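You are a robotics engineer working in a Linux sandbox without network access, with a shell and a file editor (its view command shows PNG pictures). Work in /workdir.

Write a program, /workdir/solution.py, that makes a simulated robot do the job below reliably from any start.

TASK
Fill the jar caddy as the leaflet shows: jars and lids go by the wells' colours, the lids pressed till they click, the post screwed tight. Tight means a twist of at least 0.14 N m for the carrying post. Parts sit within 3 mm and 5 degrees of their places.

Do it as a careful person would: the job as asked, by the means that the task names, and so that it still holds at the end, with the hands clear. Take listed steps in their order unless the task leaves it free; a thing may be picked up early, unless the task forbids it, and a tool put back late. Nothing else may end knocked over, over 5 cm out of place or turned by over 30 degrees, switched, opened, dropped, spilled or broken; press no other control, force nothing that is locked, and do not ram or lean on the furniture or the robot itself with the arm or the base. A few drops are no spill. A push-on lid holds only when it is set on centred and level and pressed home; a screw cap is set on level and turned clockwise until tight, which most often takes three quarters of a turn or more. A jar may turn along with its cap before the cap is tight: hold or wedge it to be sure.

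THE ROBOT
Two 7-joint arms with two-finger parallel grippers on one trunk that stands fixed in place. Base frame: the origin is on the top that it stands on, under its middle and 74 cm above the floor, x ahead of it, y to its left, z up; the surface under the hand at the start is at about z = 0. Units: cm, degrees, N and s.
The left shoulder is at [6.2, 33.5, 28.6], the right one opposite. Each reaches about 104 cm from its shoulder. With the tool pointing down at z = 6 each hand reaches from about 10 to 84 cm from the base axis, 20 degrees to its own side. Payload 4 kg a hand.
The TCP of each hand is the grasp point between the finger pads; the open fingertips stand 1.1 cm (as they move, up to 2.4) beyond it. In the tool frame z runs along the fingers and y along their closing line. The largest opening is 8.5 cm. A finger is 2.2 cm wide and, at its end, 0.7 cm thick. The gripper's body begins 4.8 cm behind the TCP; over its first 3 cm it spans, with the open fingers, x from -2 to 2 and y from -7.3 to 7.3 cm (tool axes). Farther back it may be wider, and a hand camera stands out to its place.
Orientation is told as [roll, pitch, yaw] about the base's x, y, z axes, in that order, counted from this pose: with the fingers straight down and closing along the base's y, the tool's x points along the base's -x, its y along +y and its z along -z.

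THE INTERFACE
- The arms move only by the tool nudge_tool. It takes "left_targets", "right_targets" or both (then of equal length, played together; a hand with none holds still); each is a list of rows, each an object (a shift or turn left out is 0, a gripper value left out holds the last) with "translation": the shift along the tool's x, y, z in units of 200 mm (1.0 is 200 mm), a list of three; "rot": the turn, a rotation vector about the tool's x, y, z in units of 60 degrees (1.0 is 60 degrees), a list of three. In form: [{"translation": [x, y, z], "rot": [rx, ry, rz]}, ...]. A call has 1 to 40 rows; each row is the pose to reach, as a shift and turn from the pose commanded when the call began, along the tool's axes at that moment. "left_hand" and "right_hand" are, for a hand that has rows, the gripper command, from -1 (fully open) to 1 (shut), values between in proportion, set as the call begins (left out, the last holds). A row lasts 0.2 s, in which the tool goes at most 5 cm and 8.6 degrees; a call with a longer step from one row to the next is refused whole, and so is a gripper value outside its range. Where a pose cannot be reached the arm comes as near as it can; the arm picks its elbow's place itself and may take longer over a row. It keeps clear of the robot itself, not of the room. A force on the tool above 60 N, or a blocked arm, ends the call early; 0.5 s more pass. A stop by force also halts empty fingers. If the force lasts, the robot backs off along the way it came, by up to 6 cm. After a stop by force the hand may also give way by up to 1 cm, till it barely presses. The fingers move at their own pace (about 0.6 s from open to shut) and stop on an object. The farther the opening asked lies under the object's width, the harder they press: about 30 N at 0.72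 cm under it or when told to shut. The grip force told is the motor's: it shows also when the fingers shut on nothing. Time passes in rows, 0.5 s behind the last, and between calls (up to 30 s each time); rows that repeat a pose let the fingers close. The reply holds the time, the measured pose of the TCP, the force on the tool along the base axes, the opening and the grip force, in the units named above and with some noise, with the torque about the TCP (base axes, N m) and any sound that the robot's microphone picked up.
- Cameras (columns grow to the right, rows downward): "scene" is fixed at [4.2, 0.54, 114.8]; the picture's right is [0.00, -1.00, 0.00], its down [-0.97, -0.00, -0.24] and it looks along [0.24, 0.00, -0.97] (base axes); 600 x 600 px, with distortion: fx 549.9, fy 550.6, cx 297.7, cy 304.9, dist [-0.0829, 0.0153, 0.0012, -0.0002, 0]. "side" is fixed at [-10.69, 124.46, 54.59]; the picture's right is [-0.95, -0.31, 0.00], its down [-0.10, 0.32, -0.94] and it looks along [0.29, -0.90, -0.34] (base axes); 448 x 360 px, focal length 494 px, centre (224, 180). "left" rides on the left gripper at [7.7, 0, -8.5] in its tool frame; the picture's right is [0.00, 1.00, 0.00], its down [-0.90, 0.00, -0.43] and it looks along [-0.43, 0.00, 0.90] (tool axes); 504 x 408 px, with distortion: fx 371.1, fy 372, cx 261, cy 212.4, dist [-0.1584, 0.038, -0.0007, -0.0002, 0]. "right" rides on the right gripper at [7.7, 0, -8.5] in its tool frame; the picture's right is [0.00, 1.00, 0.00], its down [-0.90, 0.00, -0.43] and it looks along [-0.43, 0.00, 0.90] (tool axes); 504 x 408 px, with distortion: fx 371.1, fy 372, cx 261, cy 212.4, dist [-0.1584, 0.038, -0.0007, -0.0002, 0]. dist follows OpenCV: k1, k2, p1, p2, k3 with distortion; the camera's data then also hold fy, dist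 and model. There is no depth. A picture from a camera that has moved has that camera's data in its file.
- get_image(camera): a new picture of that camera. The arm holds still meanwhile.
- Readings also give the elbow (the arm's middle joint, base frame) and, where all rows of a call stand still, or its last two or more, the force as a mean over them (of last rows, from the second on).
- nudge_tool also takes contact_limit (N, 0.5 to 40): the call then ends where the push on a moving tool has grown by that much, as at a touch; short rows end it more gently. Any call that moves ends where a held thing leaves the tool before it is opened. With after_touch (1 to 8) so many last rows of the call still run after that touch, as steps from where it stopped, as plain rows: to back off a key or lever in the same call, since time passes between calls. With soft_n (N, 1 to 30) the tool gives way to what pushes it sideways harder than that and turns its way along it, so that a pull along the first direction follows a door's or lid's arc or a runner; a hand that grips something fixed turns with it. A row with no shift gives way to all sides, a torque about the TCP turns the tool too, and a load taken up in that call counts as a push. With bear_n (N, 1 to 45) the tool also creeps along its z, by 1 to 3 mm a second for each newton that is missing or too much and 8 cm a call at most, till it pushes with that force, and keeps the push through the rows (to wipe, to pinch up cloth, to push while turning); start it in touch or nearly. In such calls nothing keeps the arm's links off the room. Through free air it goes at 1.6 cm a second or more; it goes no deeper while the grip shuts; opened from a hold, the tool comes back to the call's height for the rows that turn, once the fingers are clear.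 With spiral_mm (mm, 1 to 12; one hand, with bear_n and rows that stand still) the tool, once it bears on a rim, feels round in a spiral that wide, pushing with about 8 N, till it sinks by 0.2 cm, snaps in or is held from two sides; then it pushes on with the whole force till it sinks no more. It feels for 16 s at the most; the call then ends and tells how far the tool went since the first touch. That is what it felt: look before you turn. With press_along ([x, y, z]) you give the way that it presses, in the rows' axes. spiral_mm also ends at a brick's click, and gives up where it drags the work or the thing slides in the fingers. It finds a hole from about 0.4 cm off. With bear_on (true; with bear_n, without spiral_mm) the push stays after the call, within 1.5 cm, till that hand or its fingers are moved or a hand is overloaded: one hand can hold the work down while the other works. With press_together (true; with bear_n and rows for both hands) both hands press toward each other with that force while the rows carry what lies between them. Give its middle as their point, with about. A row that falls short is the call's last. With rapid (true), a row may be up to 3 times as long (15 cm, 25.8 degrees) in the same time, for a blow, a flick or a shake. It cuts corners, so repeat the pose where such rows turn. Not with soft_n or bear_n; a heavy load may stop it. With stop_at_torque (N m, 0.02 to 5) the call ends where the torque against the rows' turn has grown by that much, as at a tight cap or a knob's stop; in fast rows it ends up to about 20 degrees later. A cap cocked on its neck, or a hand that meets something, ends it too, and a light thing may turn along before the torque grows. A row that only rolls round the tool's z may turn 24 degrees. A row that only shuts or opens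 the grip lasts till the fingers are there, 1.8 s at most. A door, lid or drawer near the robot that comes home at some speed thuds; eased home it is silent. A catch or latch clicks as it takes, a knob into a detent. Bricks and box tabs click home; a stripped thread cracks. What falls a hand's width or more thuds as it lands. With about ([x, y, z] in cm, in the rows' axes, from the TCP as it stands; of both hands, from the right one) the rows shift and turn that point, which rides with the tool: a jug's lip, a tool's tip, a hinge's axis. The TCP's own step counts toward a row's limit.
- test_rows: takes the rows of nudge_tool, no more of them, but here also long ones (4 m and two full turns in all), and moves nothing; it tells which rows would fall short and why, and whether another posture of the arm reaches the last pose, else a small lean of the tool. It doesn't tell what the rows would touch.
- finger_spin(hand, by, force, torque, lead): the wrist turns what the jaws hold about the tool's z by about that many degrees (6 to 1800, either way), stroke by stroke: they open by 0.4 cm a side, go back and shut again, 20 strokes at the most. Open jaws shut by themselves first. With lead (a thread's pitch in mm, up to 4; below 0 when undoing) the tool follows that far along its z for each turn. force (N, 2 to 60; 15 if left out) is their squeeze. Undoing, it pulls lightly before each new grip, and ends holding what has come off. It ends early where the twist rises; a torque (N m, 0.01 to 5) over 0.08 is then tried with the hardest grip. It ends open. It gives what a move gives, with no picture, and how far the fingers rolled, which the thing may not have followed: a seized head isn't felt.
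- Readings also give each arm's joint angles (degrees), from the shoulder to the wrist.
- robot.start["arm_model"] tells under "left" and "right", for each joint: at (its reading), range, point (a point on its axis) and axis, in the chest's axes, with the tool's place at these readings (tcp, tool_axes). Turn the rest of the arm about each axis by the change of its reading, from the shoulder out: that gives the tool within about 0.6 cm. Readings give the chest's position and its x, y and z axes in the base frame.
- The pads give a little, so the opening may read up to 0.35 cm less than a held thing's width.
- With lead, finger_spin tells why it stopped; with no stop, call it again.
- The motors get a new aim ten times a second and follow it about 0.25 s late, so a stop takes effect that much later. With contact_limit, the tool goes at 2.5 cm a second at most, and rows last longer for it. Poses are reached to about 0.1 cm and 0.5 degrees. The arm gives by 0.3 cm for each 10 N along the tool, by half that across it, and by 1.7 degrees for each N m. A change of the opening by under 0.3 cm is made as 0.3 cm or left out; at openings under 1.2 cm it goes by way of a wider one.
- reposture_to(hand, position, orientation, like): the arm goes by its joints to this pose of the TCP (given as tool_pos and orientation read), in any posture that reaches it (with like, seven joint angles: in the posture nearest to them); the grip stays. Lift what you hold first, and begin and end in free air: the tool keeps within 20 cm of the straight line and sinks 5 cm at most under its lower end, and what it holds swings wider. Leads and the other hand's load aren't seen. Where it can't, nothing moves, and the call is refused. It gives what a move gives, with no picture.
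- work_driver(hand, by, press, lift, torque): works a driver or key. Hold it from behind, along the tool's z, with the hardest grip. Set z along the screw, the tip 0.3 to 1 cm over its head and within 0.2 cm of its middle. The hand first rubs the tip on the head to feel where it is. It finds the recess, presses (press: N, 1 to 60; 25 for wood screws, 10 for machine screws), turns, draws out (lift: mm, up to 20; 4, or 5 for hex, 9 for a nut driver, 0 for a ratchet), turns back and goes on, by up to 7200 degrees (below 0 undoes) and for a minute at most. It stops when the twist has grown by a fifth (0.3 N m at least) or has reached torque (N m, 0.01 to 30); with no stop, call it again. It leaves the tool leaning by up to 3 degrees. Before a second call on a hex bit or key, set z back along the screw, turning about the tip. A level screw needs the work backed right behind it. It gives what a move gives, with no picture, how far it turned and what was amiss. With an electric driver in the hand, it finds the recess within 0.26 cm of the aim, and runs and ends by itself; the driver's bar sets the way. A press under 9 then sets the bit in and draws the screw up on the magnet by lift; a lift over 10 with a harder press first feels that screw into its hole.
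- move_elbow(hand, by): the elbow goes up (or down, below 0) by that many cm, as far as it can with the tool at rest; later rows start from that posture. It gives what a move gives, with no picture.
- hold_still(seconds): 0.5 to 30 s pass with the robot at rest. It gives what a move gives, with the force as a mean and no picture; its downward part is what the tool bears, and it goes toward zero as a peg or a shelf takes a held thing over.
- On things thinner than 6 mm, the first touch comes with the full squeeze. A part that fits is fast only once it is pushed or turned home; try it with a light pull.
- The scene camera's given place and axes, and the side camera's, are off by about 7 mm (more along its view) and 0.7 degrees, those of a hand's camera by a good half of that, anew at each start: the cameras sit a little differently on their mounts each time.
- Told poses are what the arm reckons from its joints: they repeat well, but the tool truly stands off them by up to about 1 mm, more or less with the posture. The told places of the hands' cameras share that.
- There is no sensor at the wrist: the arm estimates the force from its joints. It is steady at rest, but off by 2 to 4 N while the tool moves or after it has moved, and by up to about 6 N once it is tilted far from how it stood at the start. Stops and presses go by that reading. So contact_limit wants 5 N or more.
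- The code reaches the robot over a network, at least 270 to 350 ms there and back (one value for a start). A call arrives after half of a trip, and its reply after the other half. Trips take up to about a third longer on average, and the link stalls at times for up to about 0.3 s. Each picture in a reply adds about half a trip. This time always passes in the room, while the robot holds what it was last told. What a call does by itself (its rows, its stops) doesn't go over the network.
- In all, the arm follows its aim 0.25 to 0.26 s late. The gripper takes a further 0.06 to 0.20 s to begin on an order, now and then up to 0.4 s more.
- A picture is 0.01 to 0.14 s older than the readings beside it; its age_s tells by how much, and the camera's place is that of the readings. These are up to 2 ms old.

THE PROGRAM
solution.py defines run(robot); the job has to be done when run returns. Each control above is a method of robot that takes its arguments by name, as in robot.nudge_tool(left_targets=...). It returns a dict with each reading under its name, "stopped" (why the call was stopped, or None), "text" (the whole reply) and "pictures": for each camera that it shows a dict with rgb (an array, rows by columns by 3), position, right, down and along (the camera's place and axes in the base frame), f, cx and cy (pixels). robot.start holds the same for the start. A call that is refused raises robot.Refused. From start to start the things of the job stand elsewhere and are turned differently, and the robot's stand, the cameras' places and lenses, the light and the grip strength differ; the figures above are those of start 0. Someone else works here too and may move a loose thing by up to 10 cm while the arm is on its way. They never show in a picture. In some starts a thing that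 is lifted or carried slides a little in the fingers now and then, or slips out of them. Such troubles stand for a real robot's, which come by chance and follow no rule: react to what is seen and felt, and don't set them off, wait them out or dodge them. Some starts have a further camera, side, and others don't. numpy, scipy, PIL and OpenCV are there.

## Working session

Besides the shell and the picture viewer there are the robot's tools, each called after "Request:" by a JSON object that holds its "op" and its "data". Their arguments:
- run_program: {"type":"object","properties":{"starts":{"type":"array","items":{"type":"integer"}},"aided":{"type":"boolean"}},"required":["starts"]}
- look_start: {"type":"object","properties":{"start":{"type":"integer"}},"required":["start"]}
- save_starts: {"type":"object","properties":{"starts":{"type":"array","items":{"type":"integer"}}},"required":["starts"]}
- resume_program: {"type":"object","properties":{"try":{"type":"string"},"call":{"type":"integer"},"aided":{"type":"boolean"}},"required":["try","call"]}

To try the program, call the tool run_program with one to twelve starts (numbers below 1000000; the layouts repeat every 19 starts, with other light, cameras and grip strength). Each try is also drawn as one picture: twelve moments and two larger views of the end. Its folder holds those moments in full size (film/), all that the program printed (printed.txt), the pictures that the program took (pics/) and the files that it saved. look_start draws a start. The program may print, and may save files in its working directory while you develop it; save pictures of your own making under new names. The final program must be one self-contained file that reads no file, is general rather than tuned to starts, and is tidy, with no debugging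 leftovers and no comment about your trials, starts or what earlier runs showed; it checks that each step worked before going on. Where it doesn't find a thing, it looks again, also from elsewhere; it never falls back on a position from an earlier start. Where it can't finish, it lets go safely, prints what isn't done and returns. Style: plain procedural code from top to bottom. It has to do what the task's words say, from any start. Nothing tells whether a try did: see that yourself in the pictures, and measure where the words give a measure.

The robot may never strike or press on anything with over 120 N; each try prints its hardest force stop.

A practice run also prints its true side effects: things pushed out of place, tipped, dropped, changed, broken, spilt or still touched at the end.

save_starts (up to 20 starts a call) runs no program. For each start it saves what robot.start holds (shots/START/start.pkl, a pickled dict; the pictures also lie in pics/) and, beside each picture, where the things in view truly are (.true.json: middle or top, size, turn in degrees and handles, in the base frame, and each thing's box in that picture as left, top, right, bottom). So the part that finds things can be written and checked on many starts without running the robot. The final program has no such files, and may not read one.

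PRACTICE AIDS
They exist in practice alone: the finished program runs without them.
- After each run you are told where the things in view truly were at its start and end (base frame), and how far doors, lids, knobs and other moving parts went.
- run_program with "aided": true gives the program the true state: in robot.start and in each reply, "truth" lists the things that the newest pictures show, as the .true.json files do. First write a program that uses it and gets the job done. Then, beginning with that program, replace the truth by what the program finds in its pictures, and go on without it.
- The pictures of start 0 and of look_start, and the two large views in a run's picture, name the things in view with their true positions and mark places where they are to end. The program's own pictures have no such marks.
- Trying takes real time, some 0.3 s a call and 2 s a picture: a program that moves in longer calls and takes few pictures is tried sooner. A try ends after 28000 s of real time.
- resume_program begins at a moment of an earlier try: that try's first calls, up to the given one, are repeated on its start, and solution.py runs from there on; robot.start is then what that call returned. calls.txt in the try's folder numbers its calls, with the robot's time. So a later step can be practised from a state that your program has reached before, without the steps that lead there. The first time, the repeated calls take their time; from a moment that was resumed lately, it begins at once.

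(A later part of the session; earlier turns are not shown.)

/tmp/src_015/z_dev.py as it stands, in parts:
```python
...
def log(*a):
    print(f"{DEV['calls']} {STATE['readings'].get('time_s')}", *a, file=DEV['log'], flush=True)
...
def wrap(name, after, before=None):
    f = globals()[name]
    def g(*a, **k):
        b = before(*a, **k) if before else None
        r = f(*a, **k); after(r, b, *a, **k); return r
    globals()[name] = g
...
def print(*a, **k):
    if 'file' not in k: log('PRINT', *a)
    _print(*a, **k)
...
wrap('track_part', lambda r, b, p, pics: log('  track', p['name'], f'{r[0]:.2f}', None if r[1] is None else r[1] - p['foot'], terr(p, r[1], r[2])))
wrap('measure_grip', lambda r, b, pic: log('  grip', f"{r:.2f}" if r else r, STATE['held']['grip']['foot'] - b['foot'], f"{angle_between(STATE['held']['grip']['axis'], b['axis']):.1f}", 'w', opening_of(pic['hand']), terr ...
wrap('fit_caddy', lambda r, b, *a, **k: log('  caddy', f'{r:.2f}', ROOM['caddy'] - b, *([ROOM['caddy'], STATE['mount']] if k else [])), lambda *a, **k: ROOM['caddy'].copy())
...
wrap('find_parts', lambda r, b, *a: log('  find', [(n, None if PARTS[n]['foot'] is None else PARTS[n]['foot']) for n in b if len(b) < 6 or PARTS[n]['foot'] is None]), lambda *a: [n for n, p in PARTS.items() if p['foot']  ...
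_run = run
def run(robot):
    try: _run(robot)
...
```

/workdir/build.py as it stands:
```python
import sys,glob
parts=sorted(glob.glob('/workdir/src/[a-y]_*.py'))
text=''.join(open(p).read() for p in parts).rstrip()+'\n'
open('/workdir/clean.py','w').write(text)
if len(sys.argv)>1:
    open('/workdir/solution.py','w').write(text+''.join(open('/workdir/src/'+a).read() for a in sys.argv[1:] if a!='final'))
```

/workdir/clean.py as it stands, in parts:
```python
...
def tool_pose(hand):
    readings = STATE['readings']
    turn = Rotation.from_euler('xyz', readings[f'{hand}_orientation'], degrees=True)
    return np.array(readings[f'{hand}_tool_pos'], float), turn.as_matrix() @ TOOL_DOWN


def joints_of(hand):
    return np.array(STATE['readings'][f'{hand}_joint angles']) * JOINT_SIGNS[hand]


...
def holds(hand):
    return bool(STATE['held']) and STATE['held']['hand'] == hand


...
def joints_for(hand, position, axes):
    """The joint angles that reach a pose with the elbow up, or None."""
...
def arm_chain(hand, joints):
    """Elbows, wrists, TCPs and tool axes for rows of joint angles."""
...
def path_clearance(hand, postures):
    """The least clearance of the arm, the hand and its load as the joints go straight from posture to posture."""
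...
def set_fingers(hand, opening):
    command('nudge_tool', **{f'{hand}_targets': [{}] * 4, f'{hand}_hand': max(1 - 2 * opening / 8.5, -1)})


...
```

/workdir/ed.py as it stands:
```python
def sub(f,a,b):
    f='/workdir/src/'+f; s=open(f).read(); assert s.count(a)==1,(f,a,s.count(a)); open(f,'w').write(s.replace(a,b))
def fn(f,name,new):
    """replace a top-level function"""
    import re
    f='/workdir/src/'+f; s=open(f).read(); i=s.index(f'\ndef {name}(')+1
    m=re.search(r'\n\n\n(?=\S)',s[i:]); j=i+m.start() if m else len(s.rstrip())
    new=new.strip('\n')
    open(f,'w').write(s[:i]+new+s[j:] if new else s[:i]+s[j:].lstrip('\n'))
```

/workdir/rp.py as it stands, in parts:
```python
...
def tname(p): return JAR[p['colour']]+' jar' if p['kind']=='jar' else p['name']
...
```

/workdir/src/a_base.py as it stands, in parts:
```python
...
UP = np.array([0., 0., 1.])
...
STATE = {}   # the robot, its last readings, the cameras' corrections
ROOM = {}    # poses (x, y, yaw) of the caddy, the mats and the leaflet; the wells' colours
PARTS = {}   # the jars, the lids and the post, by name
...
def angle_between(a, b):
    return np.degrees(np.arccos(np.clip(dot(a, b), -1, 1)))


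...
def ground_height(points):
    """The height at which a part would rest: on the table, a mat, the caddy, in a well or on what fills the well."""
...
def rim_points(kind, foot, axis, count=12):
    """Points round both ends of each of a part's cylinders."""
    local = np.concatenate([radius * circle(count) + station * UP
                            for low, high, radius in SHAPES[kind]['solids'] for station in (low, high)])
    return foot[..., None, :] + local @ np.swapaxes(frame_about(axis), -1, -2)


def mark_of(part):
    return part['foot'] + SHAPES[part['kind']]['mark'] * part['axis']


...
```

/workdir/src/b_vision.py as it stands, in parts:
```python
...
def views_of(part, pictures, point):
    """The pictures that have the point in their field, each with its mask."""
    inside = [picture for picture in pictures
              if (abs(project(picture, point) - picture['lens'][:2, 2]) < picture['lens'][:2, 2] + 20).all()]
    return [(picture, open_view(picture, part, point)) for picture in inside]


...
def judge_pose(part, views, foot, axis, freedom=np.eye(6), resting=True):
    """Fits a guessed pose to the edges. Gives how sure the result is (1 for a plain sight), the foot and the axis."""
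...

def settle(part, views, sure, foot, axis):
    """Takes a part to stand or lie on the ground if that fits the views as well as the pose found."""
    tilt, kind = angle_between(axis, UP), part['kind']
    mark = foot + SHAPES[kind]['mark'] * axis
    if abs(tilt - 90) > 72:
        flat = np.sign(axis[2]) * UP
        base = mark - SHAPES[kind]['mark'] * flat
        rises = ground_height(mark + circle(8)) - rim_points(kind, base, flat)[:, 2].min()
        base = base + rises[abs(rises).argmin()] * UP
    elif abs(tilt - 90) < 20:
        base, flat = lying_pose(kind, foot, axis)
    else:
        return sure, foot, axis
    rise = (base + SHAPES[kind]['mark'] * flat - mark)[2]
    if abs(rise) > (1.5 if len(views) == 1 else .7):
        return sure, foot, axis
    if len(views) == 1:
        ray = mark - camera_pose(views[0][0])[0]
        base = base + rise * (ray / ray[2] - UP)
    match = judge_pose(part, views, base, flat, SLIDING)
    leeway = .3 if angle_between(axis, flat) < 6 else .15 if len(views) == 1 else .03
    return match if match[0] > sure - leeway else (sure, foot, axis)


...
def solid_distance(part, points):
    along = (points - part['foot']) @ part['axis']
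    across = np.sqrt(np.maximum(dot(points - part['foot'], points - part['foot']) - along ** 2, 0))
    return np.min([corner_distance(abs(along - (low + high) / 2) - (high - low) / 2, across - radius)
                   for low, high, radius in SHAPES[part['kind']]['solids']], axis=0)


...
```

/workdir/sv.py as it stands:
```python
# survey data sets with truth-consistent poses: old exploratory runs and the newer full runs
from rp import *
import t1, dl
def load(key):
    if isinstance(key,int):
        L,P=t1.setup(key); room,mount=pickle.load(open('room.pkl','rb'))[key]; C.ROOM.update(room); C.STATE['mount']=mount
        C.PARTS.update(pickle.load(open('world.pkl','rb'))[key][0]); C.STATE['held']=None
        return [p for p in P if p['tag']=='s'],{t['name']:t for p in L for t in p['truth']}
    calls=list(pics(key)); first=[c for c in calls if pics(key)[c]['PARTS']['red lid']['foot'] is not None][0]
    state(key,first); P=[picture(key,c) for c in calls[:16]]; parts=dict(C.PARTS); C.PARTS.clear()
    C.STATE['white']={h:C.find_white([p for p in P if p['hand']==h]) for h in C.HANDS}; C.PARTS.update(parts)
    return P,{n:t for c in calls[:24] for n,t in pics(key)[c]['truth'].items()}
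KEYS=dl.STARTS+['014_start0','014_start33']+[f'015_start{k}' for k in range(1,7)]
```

View /workdir/v/a.png

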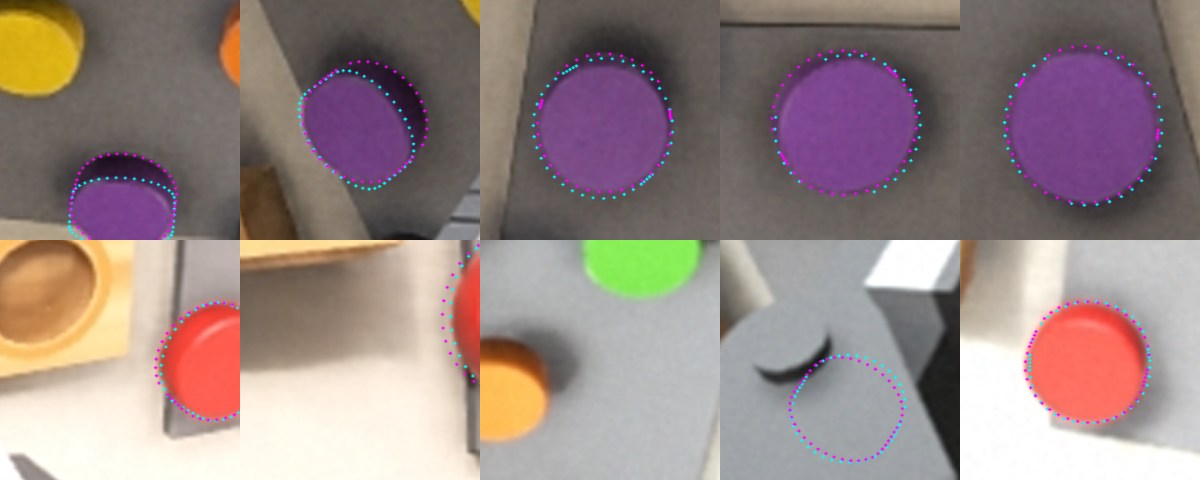

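```bash
cd /workdir; export OMP_NUM_THREADS=1 OPENBLAS_NUM_THREADS=1; python - <<'E'
from ed import *
sub('b_vision.py','''def settle(part''','''def is_propped(part, foot, axis):
    """Whether the ground or another part holds up the high side of a part that leans."""
    points = rim_points(part['kind'], foot, axis, 24)
    gaps = points[:, 2] - ground_height(points)
    gaps = np.min([gaps - gaps.min()] + [solid_distance(other, points) for other in PARTS.values()
                                         if other is not part and other['foot'] is not None], axis=0)
    aside = (points - points.mean(0))[:, :2]
    return (gaps[aside @ aside[points[:, 2].argmin()] < 0] < .4).any()


def settle(part''')
sub('b_vision.py',"if abs(tilt - 90) > 72:","if abs(tilt - 90) > 65:")
sub('b_vision.py',"    leeway = .3 if angle_between(axis, flat) < 6 else .15 if len(views) == 1 else .03\n","    leeway = .03 if angle_between(axis, flat) > 6 and is_propped(part, foot, axis) else .3\n")
E
python build.py
cat > src/z_drop.py <<'E'


# ---- test harness: lets parts fall on the way
DROP = dict(rng=None, done={}, rate=RATE)
_travel = travel
def travel(hand, position, axes, enough=2.5):
    if DROP['rng'] is None: DROP['rng'] = np.random.default_rng(int(abs(ROOM.get('caddy', [0])[0] * 1000 + sum(STATE['robot'].start['left_tool_pos']) * 100)))
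    rng = DROP['rng']
    if holds(hand) and enough == 1:
        part = STATE['held']['part']; n = DROP['done'].get(part['name'], 0)
        if n < 1 and rng.random() < DROP['rate'][part['kind']]:
            DROP['done'][part['name']] = n + 1
            j0, j1 = joints_of(hand), joints_for(hand, position, axes)
            if j1 is not None:
                p, a = (v[0] for v in arm_chain(hand, j0 + rng.uniform(0, .6) * (j1 - j0))[2:])
                p2 = p + UP * rng.uniform(1, 4); a2 = a @ Rotation.from_euler('y', rng.choice([-1, 1]) * rng.uniform(0, 45), degrees=True).as_matrix()
                j = joints_for(hand, p2, a2)
                if j is not None and path_clearance(hand, [j0, j]) > 1: p, a = p2, a2
                _travel(hand, p, a, 1); log('DROP', part['name'], part['foot'], part['axis'])
                set_fingers(hand, 8); set_fingers(hand, 0)
    return _travel(hand, position, axes, enough)
E
sed -i "s/rate=RATE/rate=dict(jar=.25, lid=.35, post=.3)/" src/z_drop.py
python - <<'E'
from ed import *
sub('z_dev.py',"""lambda r, b, pic: log('  grip', f"{r:.2f}" if r else r, ""","""lambda r, b, pic: log('  held', f"z {tool_pose(pic['hand'])[0][2]:.1f}", """)
s=open('/workdir/src/z_dev.py').read()
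s=s.replace("_run = run\n","""wrap('inspect_caddy', lambda r, b, parts: log('  inspected'))
_carry = carry
def carry(position, axes):
    log('  carry from', tool_pose(STATE['held']['hand'])[0]); _carry(position, axes)
_run = run
""")
open('/workdir/src/z_dev.py','w').write(s+'\n')
E
cat > w6.py <<'E'
from sv import *
for key in (22,21,26,36,20,30):
    P,T=load(key); o=f'{key} '
    for n,p in C.PARTS.items():
        if .1<C.angle_between(p['axis'],C.UP)<60:
            V=C.views_of(p,P,C.mark_of(p)); a=C.judge_pose(p,V,p['foot'],p['axis']); s=C.settle(p,V,*a)
            o+=f"[{n} {C.angle_between(a[2],C.UP):.0f} {C.is_propped(p,*a[1:])} {C.angle_between(s[2],C.UP):.0f}/{T[tname(p)]['tilt']}] "
    print(o)
E
python w6.py; python build.py z_dev.py
```

```text
22 [green lid 11 True 11/12] [teal lid 18 True 18/20] [blue lid 10 True 10/12] [purple lid 21 False 0/0] 
21 [red jar 31 True 31/30] [red lid 13 False 0/0] 
26 [green lid 10 True 10/13] [teal lid 17 True 17/18] [blue lid 12 True 12/13] 
36 [orange jar 14 True 14/13] 
20 [red lid 16 True 16/18] 
30 [red lid 11 True 11/12] [green lid 18 True 18/19] 
```

```bash
cd /workdir; python build.py z_dev.py z_drop.py; python -c "import solution" ; rm -f log.txt
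```

```text
(no output)
```

Request:
{"op": "run_program", "data": {"starts": [20,21,30,26,4,6], "aided": true}}

```text
start 20: the program ran to its end; ended at 1317 s after 506 calls; force stops 0; side effects: none; picture: runs/016_start20/film.png
truly, at the start (base frame, cm): jar caddy middle [40.1, 5.7, 2.3], turned 89.0 degrees; caper jar middle [38.1, 55.6, 2.1], turned 179.0 degrees; pistachio jar middle [46.1, 36.8, 3.8], turned -91.0 degrees; lemon zest jar middle [24.4, 46.0, 3.8], turned -170.0 degrees; chilli jar middle [34.7, 24.2, 3.8], turned 94.0 degrees; garlic jar middle [26.3, 34.1, 3.8], turned -81.0 degrees; pepper jar middle [47.7, 25.3, 3.8], turned -77.0 degrees; salt jar middle [34.5, 36.2, 3.8], turned 106.0 degrees; cumin jar middle [24.5, 26.4, 3.8], turned -138.0 degrees; teal lid middle [32.6, -34.6, 1.6], turned 87.0 degrees; green lid middle [13.4, -22.9, 0.8], turned -17.0 degrees; yellow lid middle [46.5, -20.5, 1.6], turned 46.0 degrees; red lid middle [22.4, -15.0, 1.4], turned -58.0 degrees; purple lid middle [47.1, -12.5, 1.6], turned -146.0 degrees; black lid middle [38.5, -14.4, 1.6], turned 23.0 degrees; blue lid middle [28.0, -22.2, 1.6], turned 90.0 degrees
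truly, at the end (base frame, cm): jar caddy middle [40.2, 6.0, 2.3], turned 89.0 degrees; caper jar middle [36.1, -3.5, 4.3], turned 175.0 degrees; pistachio jar middle [36.1, 2.9, 4.3], turned -135.0 degrees; lemon zest jar middle [36.2, 9.2, 4.3], turned -110.0 degrees; chilli jar middle [36.3, 15.6, 4.3], turned 80.0 degrees; garlic jar middle [44.3, -3.6, 4.3], turned 164.0 degrees; pepper jar middle [44.3, 2.8, 4.3], turned -121.0 degrees; salt jar middle [44.4, 9.2, 4.3], turned 51.0 degrees; cumin jar middle [44.5, 15.6, 4.3], turned -153.0 degrees; teal lid middle [36.1, -3.5, 7.1], turned 133.0 degrees; green lid middle [36.1, 2.9, 7.1], turned 14.0 degrees; yellow lid middle [36.2, 9.2, 7.1], turned 93.0 degrees; red lid middle [36.3, 15.6, 7.1], turned -102.0 degrees; purple lid middle [44.3, -3.6, 7.1], turned 149.0 degrees; black lid middle [44.3, 2.8, 7.1], turned 24.0 degrees; blue lid middle [44.4, 9.2, 7.1], turned -178.0 degrees
the blue jar slipped out
the yellow lid slipped out
the orange lid slipped out
the purple lid slipped out
The caddy is filled.

start 21: the program ran to its end; ended at 2537 s after 850 calls; force stops 0; side effects: none; picture: runs/016_start21/film.png
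truly, at the start (base frame, cm): jar caddy middle [36.5, 7.5, 2.3], turned -90.0 degrees; caper jar middle [40.3, 49.0, 3.8], turned 92.0 degrees; pistachio jar middle [47.9, 38.6, 3.8], turned 56.0 degrees; lemon zest jar middle [26.3, 48.6, 3.8], turned -58.0 degrees; chilli jar middle [33.7, 23.0, 3.6], turned -89.0 degrees; garlic jar middle [19.6, 37.8, 3.0], turned 95.0 degrees; pepper jar middle [47.7, 25.5, 3.8], turned 121.0 degrees; salt jar middle [39.5, 35.7, 3.8], turned 14.0 degrees; cumin jar middle [28.0, 28.7, 3.8], turned -90.0 degrees; teal lid middle [37.0, -30.7, 1.6], turned 90.0 degrees; green lid middle [28.0, -30.7, 1.6], turned 90.0 degrees; yellow lid middle [47.2, -20.4, 1.6], turned 163.0 degrees; red lid middle [27.0, -10.6, 1.6], turned -168.0 degrees; purple lid middle [46.0, -13.7, 1.6], turned 90.0 degrees; black lid middle [39.0, -14.0, 1.6], turned 160.0 degrees; blue lid middle [16.8, -19.5, 0.8], turned 141.0 degrees
truly, at the end (base frame, cm): 
the green jar slipped out
the blue jar slipped out
the yellow lid slipped out
the orange lid slipped out
the orange lid didn't go in
the black lid slipped out
the purple lid slipped out
there is no way to take the purple lid
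there is no way to take the purple lid
there is no way to take the purple lid
the purple lid wasn't found
there is no way to take the purple lid
there is no way to take the purple lid
there is no way to take the purple lid
the purple lid wasn't found
there is no way to take the purple lid
the post slipped out
the post slipped out
Not done: purple lid

start 30: the program crashed; ended at 2602 s after 1042 calls; force stops 0; side effects: none; picture: runs/016_start30/film.png
truly, at the start (base frame, cm): jar caddy middle [38.9, 7.6, 2.3], turned 69.0 degrees; caper jar middle [34.5, 49.4, 3.8], turned 42.0 degrees; pistachio jar middle [48.9, 39.6, 3.8], turned -171.0 degrees; lemon zest jar middle [23.7, 49.8, 3.8], turned -2.0 degrees; chilli jar middle [39.6, 29.4, 3.8], turned -168.0 degrees; garlic jar middle [23.9, 41.4, 3.8], turned -71.0 degrees; pepper jar middle [46.8, 31.0, 3.8], turned 6.0 degrees; salt jar middle [42.4, 39.7, 3.8], turned -150.0 degrees; cumin jar middle [19.2, 29.3, 3.0], turned -162.0 degrees; teal lid middle [39.1, -34.5, 1.6], turned -119.0 degrees; green lid middle [24.8, -35.1, 1.5], turned 135.0 degrees; yellow lid middle [49.4, -24.0, 1.6], turned 20.0 degrees; red lid middle [21.9, -9.2, 1.2], turned -106.0 degrees; purple lid middle [46.4, -16.5, 1.6], turned 75.0 degrees; black lid middle [32.1, -13.0, 1.6], turned -40.0 degrees; blue lid middle [11.8, -21.4, 0.8], turned -69.0 degrees
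truly, at the end (base frame, cm): 
d
reposture_to was refused: it found no way there; nothing moved
reposture_to was refused: it found no way there; nothing moved
reposture_to was refused: it found no way there; nothing moved
reposture_to was refused: it found no way there; nothing moved
the yellow lid slipped out
the fingers didn't get hold of the orange lid
the orange lid slipped out
there is no way to take the orange lid
there is no way to take the orange lid
the orange lid wasn't found
the black lid slipped out
reposture_to was refused: it found no way there; nothing moved
reposture_to was refused: it found no way there; nothing moved
reposture_to was refused: it found no way there; nothing moved
reposture_to was refused: it found no way there; nothing moved
there is no way to take the black lid
Traceback (most recent call last):
  File "solution.py", line 1603, in finish
    advance(part)
    ~~~~~~~^^^^^^
  File "solution.py", line 1551, in advance
    mover, plan = plan_or_make_room(part)
                  ~~~~~~~~~~~~~~~~~^^^^^^
  File "solution.py", line 1669, in g
    r = f(*a, **k); after(r, b, *a, **k); return r
  File "solution.py", line 1541, in plan_or_make_room
    raise Trouble(f"there is no way to take the {part['name']}")
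<run_path>.Trouble: there is no way to take the black lid

During handling of the above exception, another exception occurred:

Traceback (most recent call last):
  File "solution.py", line 1702, in run
    try: _run(robot)
         ~~~~^^^^^^^
  File "solution.py", line 1644, in run
    fill_with(kind)
    ~~~~~~~~~^^^^^^
  File "solution.py", line 1630, in fill_with
    finish(part)
    ~~~~~~^^^^^^
  File "solution.py", line 1607, in finish
    recover()
    ~~~~~~~^^
  File "solution.py", line 1586, in recover
    put_aside()
    ~~~~~~~~~^^
  File "solution.py", line 1572, in put_aside
    for foot, axis in free_places(part, axes):
                      ~~~~~~~~~~~^^^^^^^^^^^^
  File "solution.py", line 1046, in free_places
    merit -= .03 * np.linalg.norm(spots[:, :2] - ROOM['caddy'][:2], axis=1) + .02 * np.linalg.norm(spots - part['foot'], axis=1)
                                                                                                   ~~~~~~^~~~~~~~~~~~~~
TypeError: unsupported operand type(s) for -: 'float' and 'NoneType'

start 26: the program ran to its end; ended at 1366 s after 531 calls; force stops 0; side effects: none; picture: runs/016_start26/film.png
truly, at the start (base frame, cm): jar caddy middle [37.7, 2.8, 2.3], turned -92.0 degrees; caper jar middle [34.7, 40.7, 3.8], turned -14.0 degrees; pistachio jar middle [48.6, 29.6, 3.8], turned -72.0 degrees; lemon zest jar middle [15.4, 41.1, 3.0], turned 157.0 degrees; chilli jar middle [37.0, 23.7, 3.8], turned -90.0 degrees; garlic jar middle [23.8, 33.4, 3.8], turned -122.0 degrees; pepper jar middle [42.7, 23.1, 3.8], turned -85.0 degrees; salt jar middle [37.0, 32.2, 3.8], turned -90.0 degrees; cumin jar middle [27.4, 20.8, 3.8], turned -37.0 degrees; teal lid middle [34.4, -40.3, 1.4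], turned 176.0 degrees; green lid middle [19.6, -34.0, 1.3], turned -138.0 degrees; yellow lid middle [47.1, -27.8, 1.6], turned 42.0 degrees; red lid middle [24.2, -13.9, 1.6], turned 70.0 degrees; purple lid middle [39.9, -22.0, 1.6], turned -163.0 degrees; black lid middle [35.9, -14.9, 1.6], turned -85.0 degrees; blue lid middle [20.3, -25.1, 1.3], turned 56.0 degrees
truly, at the end (base frame, cm): jar caddy middle [37.7, 2.9, 2.3], turned -92.0 degrees; caper jar middle [42.2, 12.4, 4.3], turned -43.0 degrees; pistachio jar middle [42.0, 5.9, 4.3], turned -133.0 degrees; lemon zest jar middle [41.7, -0.4, 4.3], turned 94.0 degrees; chilli jar middle [41.5, -6.9, 4.3], turned -60.0 degrees; garlic jar middle [34.0, 12.7, 4.3], turned 134.0 degrees; pepper jar middle [33.8, 6.3, 4.3], turned -100.0 degrees; salt jar middle [33.6, -0.2, 4.3], turned -134.0 degrees; cumin jar middle [33.3, -6.5, 4.3], turned -97.0 degrees; teal lid middle [42.2, 12.4, 7.1], turned -55.0 degrees; green lid middle [42.0, 5.9, 7.1], turned -77.0 degrees; yellow lid middle [41.7, -0.4, 7.1], turned 80.0 degrees; red lid middle [41.5, -6.9, 7.1], turned 85.0 degrees; purple lid middle [34.0, 12.7, 7.1], turned -118.0 degrees; black lid middle [33.8, 6.3, 7.1], turned -71.0 degrees; blue lid middle [33.6, -0.2, 7.1], turned 106.0 degrees
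the yellow jar slipped out
the yellow lid slipped out
the teal lid slipped out
the blue lid slipped out
reposture_to was refused: it found no way there; nothing moved
the post slipped out
The caddy is filled.

start 4: the program ran to its end; ended at 1939 s after 723 calls; force stops 0; side effects: none; picture: runs/016_start4/film.png
truly, at the start (base frame, cm): jar caddy middle [31.9, 2.5, 2.3], turned -75.0 degrees; caper jar middle [32.3, 38.1, 3.8], turned 94.0 degrees; pistachio jar middle [38.8, 30.9, 3.8], turned -162.0 degrees; lemon zest jar middle [22.9, 43.4, 3.8], turned 79.0 degrees; chilli jar middle [28.0, 21.4, 3.8], turned -83.0 degrees; garlic jar middle [4.1, 23.4, 3.0], turned -16.0 degrees; pepper jar middle [41.0, 23.7, 3.8], turned -90.0 degrees; salt jar middle [30.3, 30.8, 3.8], turned 23.0 degrees; cumin jar middle [18.7, 22.2, 3.8], turned 176.0 degrees; teal lid middle [31.9, -38.2, 1.6], turned 33.0 degrees; green lid middle [17.1, -39.1, 1.4], turned -44.0 degrees; yellow lid middle [40.9, -28.6, 1.6], turned 87.0 degrees; red lid middle [16.6, -22.0, 1.3], turned 11.0 degrees; purple lid middle [42.1, -18.8, 1.6], turned -108.0 degrees; black lid middle [33.3, -21.3, 1.6], turned -6.0 degrees; blue lid middle [22.9, -27.8, 1.6], turned 87.0 degrees
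truly, at the end (base frame, cm): jar caddy middle [31.9, 2.6, 2.3], turned -75.0 degrees; caper jar middle [33.4, 13.0, 4.3], turned 39.0 degrees; pistachio jar middle [35.1, 6.7, 4.3], turned 153.0 degrees; lemon zest jar middle [36.7, 0.6, 4.3], turned -163.0 degrees; chilli jar middle [38.3, -5.6, 4.3], turned -60.0 degrees; garlic jar middle [25.5, 10.8, 4.3], turned 59.0 degrees; pepper jar middle [27.2, 4.7, 4.3], turned -133.0 degrees; salt jar middle [28.8, -1.5, 4.3], turned 45.0 degrees; cumin jar middle [30.5, -7.7, 4.3], turned 147.0 degrees; teal lid middle [33.4, 13.0, 7.1], turned 128.0 degrees; green lid middle [35.1, 6.7, 7.1], turned 42.0 degrees; yellow lid middle [36.7, 0.6, 7.1], turned 117.0 degrees; red lid middle [38.3, -5.6, 7.1], turned 21.0 degrees; purple lid middle [25.5, 10.8, 7.1], turned -62.0 degrees; black lid middle [27.2, 4.7, 7.1], turned 43.0 degrees; blue lid middle [28.8, -1.5, 7.1], turned -137.0 degrees
the red jar slipped out
the teal jar slipped out
the blue jar slipped out
there is no free way
the red lid slipped out
the green lid slipped out
the teal lid slipped out
the orange lid slipped out
reposture_to was refused: it found no way there; nothing moved
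reposture_to was refused: it found no way there; nothing moved
there is no free way
reposture_to was refused: it found no way there; nothing moved
reposture_to was refused: it found no way there; nothing moved
the post slipped out
the post slipped out
the post slipped out
The caddy is filled.

start 6: the program ran to its end; ended at 1529 s after 567 calls; force stops 0; side effects: none; picture: runs/016_start6/film.png
truly, at the start (base frame, cm): jar caddy middle [42.6, -2.4, 2.3], turned 80.0 degrees; caper jar middle [40.3, 37.8, 3.8], turned -55.0 degrees; pistachio jar middle [44.9, 25.6, 3.8], turned -36.0 degrees; lemon zest jar middle [27.9, 39.9, 3.8], turned 41.0 degrees; chilli jar middle [39.3, 18.5, 3.8], turned 0.0 degrees; garlic jar middle [15.2, 30.3, 3.0], turned -171.0 degrees; pepper jar middle [46.0, 18.7, 3.8], turned -90.0 degrees; salt jar middle [37.7, 29.1, 3.8], turned 5.0 degrees; cumin jar middle [23.4, 19.1, 3.8], turned -17.0 degrees; teal lid middle [35.7, -44.0, 1.6], turned 132.0 degrees; green lid middle [23.3, -42.9, 1.6], turned -165.0 degrees; yellow lid middle [46.0, -32.2, 1.6], turned 90.0 degrees; red lid middle [10.1, -20.1, 0.8], turned -32.0 degrees; purple lid middle [44.5, -25.4, 1.6], turned -179.0 degrees; black lid middle [37.6, -21.4, 1.6], turned 26.0 degrees; blue lid middle [26.2, -29.8, 1.6], turned -159.0 degrees
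truly, at the end (base frame, cm): jar caddy middle [42.6, -2.4, 2.3], turned 80.0 degrees; caper jar middle [37.0, -11.1, 4.3], turned -116.0 degrees; pistachio jar middle [38.1, -4.8, 4.3], turned -41.0 degrees; lemon zest jar middle [39.2, 1.5, 4.3], turned -34.0 degrees; chilli jar middle [40.3, 7.7, 4.3], turned 62.0 degrees; garlic jar middle [45.0, -12.6, 4.3], turned 39.0 degrees; pepper jar middle [46.2, -6.3, 4.3], turned -105.0 degrees; salt jar middle [47.3, 0.0, 4.3], turned -41.0 degrees; cumin jar middle [48.4, 6.4, 4.3], turned 16.0 degrees; teal lid middle [37.0, -11.1, 7.1], turned 175.0 degrees; green lid middle [38.1, -4.8, 7.2], turned -90.0 degrees; yellow lid middle [39.2, 1.5, 7.1], turned 159.0 degrees; red lid middle [40.3, 7.7, 7.1], turned 133.0 degrees; purple lid middle [45.0, -12.6, 7.1], turned -164.0 degrees; black lid middle [46.2, -6.3, 7.1], turned 42.0 degrees; blue lid middle [47.3, 0.0, 7.1], turned -39.0 degrees
the red jar slipped out
the green jar slipped out
the orange jar slipped out
the yellow lid slipped out
the orange lid slipped out
the post slipped out
The caddy is filled.
```

```bash
cd /workdir; grep -E "DROP|PRINT|PLAN|find|!!|LOST" runs/016_start21/log.txt | sed -E 's/\s+/ /g; s/\[ /[/g; s/ \]/]/g' | awk '/DROP/{p=8} p>0{print; p--}' | cut -c1-170
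```

```text
89 257.6 DROP green jar [49.29 36.1 11.53] [-0.28 0.5 0.82]
91 261.9 LOST green jar [48.32 37.78 14.33]
91 261.9 !! nudge_tool the green jar slipped out None
91 261.9 PRINT the green jar slipped out
99 293.2 find [('green jar', array([48.64, 37.3 , 2.9]))]
99 293.2 PLAN green jar left -62 to [17.5 7.4 2.08] [1. 0. 0.] from [48.64 37.3 2.9] [-0.46 0.89 0.] room 1.1/6.4 1.5
113 332.0 PLAN green jar left 62 to [31. 44.9 0.8] [0. 0. 1.] from [17.5 7.35 2.08] [1. 0. 0.] room 1.5/6.4 1.6
127 377.3 PLAN green jar left 12 final from [30.96 44.95 0.8] [0. 0. 1.] room 2.8/6.4 1.3
178 491.5 DROP blue jar [39.02 16.64 13.93] [0.15 0.35 0.92]
180 496.1 LOST blue jar [39.51 17.89 17.06]
180 496.1 !! nudge_tool the blue jar slipped out None
180 496.1 PRINT the blue jar slipped out
187 518.7 find [('blue jar', array([21.98, 21.51, 0.]))]
187 518.7 PLAN blue jar left -22 final from [21.98 21.51 0.] [0. 0. 1.] room 3.9/6.4 1.2
201 549.1 PLAN black jar left 0 final from [47.85 25.3 0.8] [0. 0. 1.] room 1.6/6.4 1.2
215 578.2 PLAN purple jar left -22 final from [19.71 37.91 0.] [0. 0. 1.] room 4.7/6.4 1.2
267 700.7 DROP yellow lid [47.46 -19.64 7.01] [-0.17 -0.61 0.77]
269 705.0 LOST yellow lid [47.32 -20.11 7.72]
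269 705.0 !! nudge_tool the yellow lid slipped out None
269 705.0 PRINT the yellow lid slipped out
277 730.9 find [('yellow lid', array([47.89, -18.29, 1.03]))]
277 730.9 PLAN yellow lid right 0 final from [47.89 -18.29 1.03] [0.12 -0.04 0.99] room 1.0/6.7 1.2
298 780.9 PLAN green lid right -22 final from [28.09 -30.72 0.8] [0. 0. 1.] room 1.1/6.7 1.1
319 822.9 PLAN teal lid right 0 final from [37.08 -30.78 0.8] [0. 0. 1.] room 1.3/6.7 1.2
349 886.7 DROP orange lid [33.4 -9.45 11.52] [0.28 -0.6 0.75]
351 891.1 LOST orange lid [33.61 -9.91 12.12]
351 891.1 !! nudge_tool the orange lid slipped out None
351 891.1 PRINT the orange lid slipped out
359 921.7 find [('orange lid', array([32.67, -8.73, 0.85]))]
359 921.7 PLAN orange lid right 12 final from [32.67 -8.73 0.85] [-0.05 0.28 0.96] room 0.9/6.7 1.3
384 965.8 PRINT the orange lid didn't go in
391 976.9 PLAN orange lid right 0 final from [22.03 4.45 0.] [0. 0. 1.] room 1.4/6.7 1.4
446 1077.1 DROP black lid [38.73 -2.87 12.37] [-0.12 -0.1 0.99]
448 1081.2 LOST black lid [38.63 -3. 13.15]
448 1081.2 !! nudge_tool the black lid slipped out None
448 1081.2 PRINT the black lid slipped out
456 1109.7 find [('black lid', array([32.01, -7.45, 2.57]))]
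456 1109.7 PLAN black lid right -122 to [34.57 -14.15 3.07] [-0.71 0.71 0.] from [32.01 -7.45 2.57] [0.03 0.9 -0.43] room 0.5/6.7 3.6
470 1169.3 PLAN black lid right 58 to [35.5 -13.59 0.8] [0. 0. 1.] from [34.55 -14.19 3.07] [-0.71 0.71 0.] room 0.8/6.7 1.1
486 1208.4 PLAN black lid right 0 final from [35.45 -13.66 0.8] [0. 0. 1.] room 1.3/6.7 1.2
516 1267.2 DROP purple lid [45.48 -4.93 14.72] [-0.25 0.31 0.92]
518 1271.5 LOST purple lid [45.27 -4.67 15.44]
518 1271.5 !! nudge_tool the purple lid slipped out None
518 1271.5 PRINT the purple lid slipped out
525 1295.5 find [('purple lid', array([51.91, -6.5 , 0.]))]
525 1295.5 LOST purple lid [51.91 -6.5 0.8]
525 1295.5 PRINT there is no way to take the purple lid
560 1411.6 find [('purple lid', array([51.92, -6.74, 1.6]))]
796 2272.6 DROP post [45.51 -29.52 7.61] [-0.01 0.98 0.19]
798 2277.2 LOST post [45.44 -19.7 9.46]
798 2277.2 !! nudge_tool the post slipped out None
798 2277.2 PRINT the post slipped out
806 2301.1 find [('post', array([45.83, -28.71, 1.9]))]
806 2301.1 PLAN post right -55 to [41.5 -16.56 0.8] [0. 0. 1.] from [45.83 -28.71 1.9] [0.01 1. 0.07] room 1.4/3.4 2.2
820 2340.3 PLAN post right 0 final from [41.45 -16.54 0.8] [0. 0. 1.] room 8.3/5.6 4.1
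850 2537.2 PRINT Not done: purple lid
```

```bash
cd /workdir; sed -E 's/\s+/ /g; s/\[ /[/g; s/ \]/]/g' runs/016_start30/log.txt | grep -vE " (caddy|carry|held|feel|nudge_tool) " | cut -c1-150 | head -120
```

```text
52 145.8 find []
52 145.8 PLAN red jar left 0 final from [39.54 29.34 0.8] [0. 0. 1.] room 1.4/6.4 1.2
55 181.7 track red jar 1.00 [-0.03 -0. 0.] err [-0.09 -0.07 0.] tilt 0/0
66 206.4 PLAN yellow jar left -12 final from [23.65 49.75 0.8] [0. 0. 1.] room 2.9/6.4 1.4
69 214.8 track yellow jar 1.02 [0.05 0. 0.] err [0. -0.05 0.] tilt 0/0
75 227.9 DROP yellow jar [29.48 41.62 14.15] [0.27 0.52 0.81]
77 232.4 LOST yellow jar [30.35 43.38 16.87]
77 232.4 PRINT the yellow jar slipped out
84 258.3 find [('yellow jar', array([28.84, 43.16, 2.9]))]
84 258.3 PLAN yellow jar left 90 to [33.38 29.35 2.88] [0.71 0.71 0.] from [28.84 43.16 2.9] [0.48 0.88 0.] room 0.7/6.4 2.6
87 267.7 track yellow jar 1.07 [0.05 -0.02 0.] err [0.01 -0.02 0.] tilt 90/90
98 290.5 PLAN yellow jar left 90 to [33.38 29.35 2.88] [0.71 0.71 0.] from [33.46 29.34 2.88] [0.71 0.71 0.] room 2.6/6.4 2.6
101 296.7 track yellow jar 1.06 [0.07 -0.17 0.] err [-0.05 -0.12 -0.02] tilt 90/90
112 317.9 PLAN yellow jar left 90 to [33.38 29.35 2.88] [0.71 0.71 0.] from [33.36 29.35 2.88] [0.71 0.71 0.] room 2.6/6.4 2.6
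115 324.2 track yellow jar 1.03 [0.1 -0.09 0.] err [-0.01 -0.03 -0.02] tilt 90/90
126 345.9 PLAN yellow jar left 90 to [33.38 29.35 2.88] [0.71 0.71 0.] from [33.42 29.38 2.88] [0.71 0.71 0.] room 2.6/6.4 2.6
129 352.5 track yellow jar 1.07 [0.04 -0.05 0.] err [-0.04 -0.14 -0.02] tilt 90/90
140 374.2 PLAN yellow jar left 90 to [33.38 29.35 2.88] [0.71 0.71 0.] from [33.42 29.34 2.88] [0.71 0.71 0.] room 2.6/6.4 2.6
143 380.4 track yellow jar 1.07 [-0.04 0.03 0.] err [-0.06 -0.04 -0.02] tilt 90/90
154 402.0 PLAN yellow jar left 90 to [33.38 29.35 2.88] [0.71 0.71 0.] from [33.36 29.33 2.88] [0.71 0.71 0.] room 2.6/6.4 2.6
157 408.6 track yellow jar 1.08 [0.02 -0.03 0.] err [-0.02 -0.06 -0.02] tilt 90/90
168 430.4 PLAN yellow jar left 90 to [33.38 29.35 2.88] [0.71 0.71 0.] from [33.38 29.29 2.88] [0.71 0.71 0.] room 2.6/6.4 2.6
171 436.7 track yellow jar 1.06 [-0. 0.01 0.] err [0.01 -0.09 -0.02] tilt 90/90
182 458.4 PLAN yellow jar left 90 to [33.38 29.35 2.88] [0.71 0.71 0.] from [33.45 29.39 2.88] [0.71 0.71 0.] room 2.6/6.4 2.6
185 464.6 track yellow jar 1.05 [0.01 -0.03 0.] err [-0.02 -0.12 -0.02] tilt 90/90
196 485.9 PLAN yellow jar left 90 to [33.38 29.35 2.88] [0.71 0.71 0.] from [33.36 29.38 2.88] [0.71 0.71 0.] room 2.6/6.4 2.6
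199 491.9 track yellow jar 1.06 [0.01 -0.01 0.] err [-0.01 -0.1 -0.02] tilt 90/90
210 513.8 PLAN yellow jar left 90 to [33.38 29.35 2.88] [0.71 0.71 0.] from [33.39 29.37 2.88] [0.71 0.71 0.] room 2.6/6.4 2.6
213 520.4 track yellow jar 1.05 [0.02 0. 0.] err [0.02 -0.09 -0.02] tilt 90/90
224 541.8 PLAN yellow jar left 90 to [33.38 29.35 2.88] [0.71 0.71 0.] from [33.41 29.35 2.88] [0.71 0.71 0.] room 2.6/6.4 2.6
227 548.3 track yellow jar 1.06 [-0.09 0. 0.] err [-0.06 -0.13 -0.02] tilt 90/90
238 569.9 PLAN yellow jar left 90 to [33.38 29.35 2.88] [0.71 0.71 0.] from [33.38 29.36 2.88] [0.71 0.71 0.] room 2.6/6.4 2.6
241 576.6 track yellow jar 1.04 [0.04 -0.08 0.] err [-0.05 -0.1 -0.02] tilt 90/90
252 597.9 PLAN yellow jar left 90 to [33.38 29.35 2.88] [0.71 0.71 0.] from [33.42 29.36 2.88] [0.71 0.71 0.] room 2.6/6.4 2.6
255 604.4 track yellow jar 1.02 [0.01 0.04 0.] err [-0.06 -0.07 -0.02] tilt 90/90
266 626.7 PLAN yellow jar left 90 to [33.38 29.35 2.88] [0.71 0.71 0.] from [33.41 29.35 2.88] [0.71 0.71 0.] room 2.6/6.4 2.6
269 633.0 track yellow jar 1.04 [-0.02 0. 0.] err [-0.07 -0.04 -0.02] tilt 90/90
280 654.4 PLAN yellow jar left 90 to [33.38 29.35 2.88] [0.71 0.71 0.] from [33.45 29.34 2.88] [0.71 0.71 0.] room 2.6/6.4 2.6
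283 661.0 track yellow jar 1.05 [-0.01 -0.03 0.] err [-0.05 -0.06 -0.02] tilt 90/90
294 682.5 PLAN yellow jar left 90 to [33.38 29.35 2.88] [0.71 0.71 0.] from [33.41 29.4 2.88] [0.71 0.71 0.] room 2.6/6.4 2.6
297 689.0 track yellow jar 1.07 [-0.01 -0.01 0.] err [0.01 -0.09 -0.02] tilt 90/90
308 710.6 PLAN yellow jar left 90 to [33.38 29.35 2.88] [0.71 0.71 0.] from [33.45 29.35 2.88] [0.71 0.71 0.] room 2.6/6.4 2.6
311 717.1 track yellow jar 1.06 [-0.02 0.03 0.] err [-0.04 -0.02 -0.02] tilt 90/90
322 738.5 PLAN yellow jar left 90 to [33.38 29.35 2.88] [0.71 0.71 0.] from [33.41 29.32 2.88] [0.71 0.71 0.] room 2.6/6.4 2.6
325 745.0 track yellow jar 1.04 [-0.01 -0. 0.] err [0.01 -0.05 -0.02] tilt 90/90
336 766.7 PLAN yellow jar left 90 to [33.38 29.35 2.88] [0.71 0.71 0.] from [33.36 29.39 2.88] [0.71 0.71 0.] room 2.6/6.4 2.6
339 773.4 track yellow jar 1.06 [0.03 0.02 0.] err [-0.05 -0.1 -0.02] tilt 90/90
350 795.0 PLAN yellow jar left 90 to [33.38 29.35 2.88] [0.71 0.71 0.] from [33.44 29.32 2.88] [0.71 0.71 0.] room 2.6/6.4 2.6
353 801.5 track yellow jar 1.07 [-0.02 0.04 0.] err [-0.05 -0.02 -0.02] tilt 90/90
364 823.3 PLAN yellow jar left 90 to [33.38 29.35 2.88] [0.71 0.71 0.] from [33.42 29.35 2.88] [0.71 0.71 0.] room 2.6/6.4 2.6
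367 830.0 track yellow jar 1.03 [0.03 0.04 0.] err [-0.03 -0.08 -0.02] tilt 90/90
378 852.5 PLAN yellow jar left 90 to [33.38 29.35 2.88] [0.71 0.71 0.] from [33.35 29.31 2.88] [0.71 0.71 0.] room 2.6/6.4 2.6
381 859.2 track yellow jar 1.07 [-0.05 -0.06 0.] err [0.02 -0.12 -0.02] tilt 90/90
392 880.9 PLAN yellow jar left 90 to [33.38 29.35 2.88] [0.71 0.71 0.] from [33.38 29.39 2.88] [0.71 0.71 0.] room 2.6/6.4 2.6
395 887.3 track yellow jar 1.04 [0.04 0.03 0.] err [-0.05 -0.05 -0.02] tilt 90/90
406 908.8 PLAN yellow jar left 90 to [33.38 29.35 2.88] [0.71 0.71 0.] from [33.39 29.34 2.88] [0.71 0.71 0.] room 2.6/6.4 2.6
409 915.3 track yellow jar 1.06 [0.02 -0.04 0.] err [0.03 -0.07 -0.02] tilt 90/90
420 936.6 PLAN yellow jar left 90 to [33.38 29.35 2.88] [0.71 0.71 0.] from [33.49 29.36 2.88] [0.71 0.71 0.] room 2.6/6.4 2.6
423 943.1 track yellow jar 1.08 [-0.01 0.04 0.] err [0.01 -0.08 -0.02] tilt 90/90
434 965.1 PLAN yellow jar left 90 to [33.38 29.35 2.88] [0.71 0.71 0.] from [33.39 29.35 2.88] [0.71 0.71 0.] room 2.6/6.4 2.6
437 971.6 track yellow jar 1.05 [-0.01 -0.02 0.] err [0.01 -0.05 -0.02] tilt 90/90
448 993.6 PLAN yellow jar left 90 to [33.38 29.35 2.88] [0.71 0.71 0.] from [33.46 29.29 2.88] [0.71 0.71 0.] room 2.6/6.4 2.6
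451 1000.1 track yellow jar 1.03 [-0.01 -0. 0.] err [-0.04 -0.09 -0.02] tilt 90/90
462 1021.9 PLAN yellow jar left 90 to [33.38 29.35 2.88] [0.71 0.71 0.] from [33.39 29.34 2.88] [0.71 0.71 0.] room 2.6/6.4 2.6
465 1028.7 track yellow jar 1.01 [-0.16 0.06 0.] err [-0.04 -0.08 -0.02] tilt 90/90
476 1050.4 PLAN yellow jar left 90 to [33.38 29.35 2.88] [0.71 0.71 0.] from [33.44 29.23 2.88] [0.71 0.71 0.] room 2.6/6.4 2.6
479 1056.9 track yellow jar 1.04 [0.02 -0.01 0.] err [-0.04 -0.05 -0.02] tilt 90/90
490 1078.9 PLAN green jar left 0 final from [48.84 39.54 0.8] [0. 0. 1.] room 1.4/6.4 1.2
493 1084.5 track green jar 1.04 [0.04 0. 0.] err [-0.02 -0.06 0.] tilt 0/0
504 1110.0 PLAN teal jar left 0 final from [34.44 49.34 0.8] [0. 0. 1.] room 5.9/6.4 1.2
507 1116.6 track teal jar 0.82 [0.18 0.22 0.] err [-0.07 -0.04 0.] tilt 0/0
513 1128.2 DROP teal jar [39.62 42.21 13.38] [-0.01 -0.06 1.]
515 1132.8 LOST teal jar [39.55 42.08 16.78]
515 1132.8 PRINT the teal jar slipped out
522 1162.1 find [('teal jar', array([34.23, 44.66, 2.9]))]
522 1162.1 PLAN teal jar left 62 to [34. 44.97 0.8] [0. 0. 1.] from [34.23 44.66 2.9] [-0.79 0.61 0.] room 0.9/5.7 4.0
525 1170.4 track teal jar 0.93 [-0.01 0.06 0.] err [-0.06 -0.05 0.] tilt 90/90
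531 1180.1 !! reposture_to reposture_to was refused: it found no way there; nothing moved None
531 1180.1 PRINT reposture_to was refused: it found no way there; nothing moved
533 1181.7 !! reposture_to reposture_to was refused: it found no way there; nothing moved None
533 1181.7 PRINT reposture_to was refused: it found no way there; nothing moved
535 1183.2 !! reposture_to reposture_to was refused: it found no way there; nothing moved None
535 1183.2 PRINT reposture_to was refused: it found no way there; nothing moved
543 1205.5 PLAN teal jar left 0 final from [42.97 58.4 0.] [0. 0. 1.] room 5.3/6.4 1.2
546 1211.3 track teal jar 0.85 [-0.05 -0.02 0.] err [-0.08 -0.12 0.] tilt 0/0
557 1238.0 PLAN orange jar left -35 final from [19.11 29.24 0.] [0. 0. 1.] room 3.2/6.4 1.0
560 1248.8 track orange jar 0.98 [0.01 -0.01 0.] err [-0.08 -0.07 0.] tilt 0/0
571 1274.6 PLAN blue jar left 0 final from [42.33 39.63 0.8] [0. 0. 1.] room 2.3/6.4 1.2
574 1279.7 track blue jar 0.83 [0.05 -0. 0.] err [-0.02 -0.07 0.] tilt 0/0
585 1304.4 PLAN black jar left 0 final from [46.73 30.95 0.8] [0. 0. 1.] room 2.7/6.4 1.1
588 1309.2 track black jar 0.92 [0.06 0.01 0.] err [-0.01 -0.04 0.] tilt 0/0
599 1333.6 PLAN purple jar left -22 final from [23.83 41.34 0.8] [0. 0. 1.] room 7.1/6.4 1.2
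602 1341.8 track purple jar 0.92 [0.06 0.01 0.] err [-0.01 -0.05 0.] tilt 0/0
620 1400.2 inspected
620 1400.2 PLAN yellow jar left -50 to [35.5 31.48 0.8] [0. 0. 1.] from [33.44 29.32 2.88] [0.71 0.71 0.] room 1.4/6.4 2.3
623 1413.1 track yellow jar 1.04 [-0.08 -0.07 0.] err [-0.12 -0.12 -0.02] tilt 90/90
629 1423.0 !! reposture_to reposture_to was refused: it found no way there; nothing moved None
629 1423.0 PRINT reposture_to was refused: it found no way there; nothing moved
631 1424.6 !! reposture_to reposture_to was refused: it found no way there; nothing moved None
631 1424.6 PRINT reposture_to was refused: it found no way there; nothing moved
639 1449.7 PLAN yellow jar left 0 final from [40.08 29.97 0.8] [0. 0. 1.] room 5.3/6.4 1.1
643 1459.0 track yellow jar 0.97 [-0.07 -0.08 0.] err [-0.08 -0.11 0.] tilt 0/0
661 1515.2 inspected
661 1515.2 PLAN red lid left -12 final from [22.03 -9.31 0.46] [-0.18 0.1 0.98] room 1.1/6.7 1.5
664 1522.1 track red lid 0.92 [-0.04 -0.04 0.] err [-0.06 -0.07 0.04] tilt 12/12
682 1558.4 PLAN yellow lid right 0 to [43. -24.03 0.8] [0. 0. 1.] from [49.36 -24.05 0.8] [0. 0. 1.] room 1.1/6.7 1.3
686 1570.7 track yellow lid 0.91 [-0.06 0.01 0.] err [-0.1 -0.04 0.] tilt 0/0
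697 1594.7 PLAN yellow lid right 0 final from [43.04 -24.05 0.8] [0. 0. 1.] room 1.3/6.7 1.2
700 1598.5 track yellow lid 0.75 [-0.03 0.12 0.] err [-0.09 -0.12 0.] tilt 0/0
706 1611.9 DROP yellow lid [44.5 -18.15 11.57] [-0.09 -0.37 0.93]
708 1616.3 LOST yellow lid [44.42 -18.44 12.32]
708 1616.3 PRINT the yellow lid slipped out
716 1641.0 find [('yellow lid', array([44.89, -17.27, 2.15]))]
716 1641.0 PLAN yellow lid right -22 final from [44.89 -17.27 2.15] [-0.45 -0.24 0.86] room 1.0/6.7 1.7
719 1649.1 track yellow lid 0.91 [-0.14 -0.02 0.] err [-0.08 -0.02 0.24] tilt 30/31
738 1706.0 PLAN green lid right 22 final from [24.74 -34.87 0.65] [-0.09 -0.27 0.96] room 1.5/6.7 1.1
741 1713.4 track green lid 0.91 [0.29 0.01 0.] err [0.16 0.02 -0.09] tilt 17/19
759 1750.0 PLAN teal lid right 0 final from [39.05 -34.52 0.8] [0. 0. 1.] room 1.3/6.7 1.2
762 1756.2 track teal lid 0.89 [0.22 0.09 0.] err [0.17 0.08 0.] tilt 0/0
780 1792.1 PLAN orange lid right -12 final from [34.5 -21.62 0.8] [0. 0. 1.] room 1.1/6.7 2.1
```

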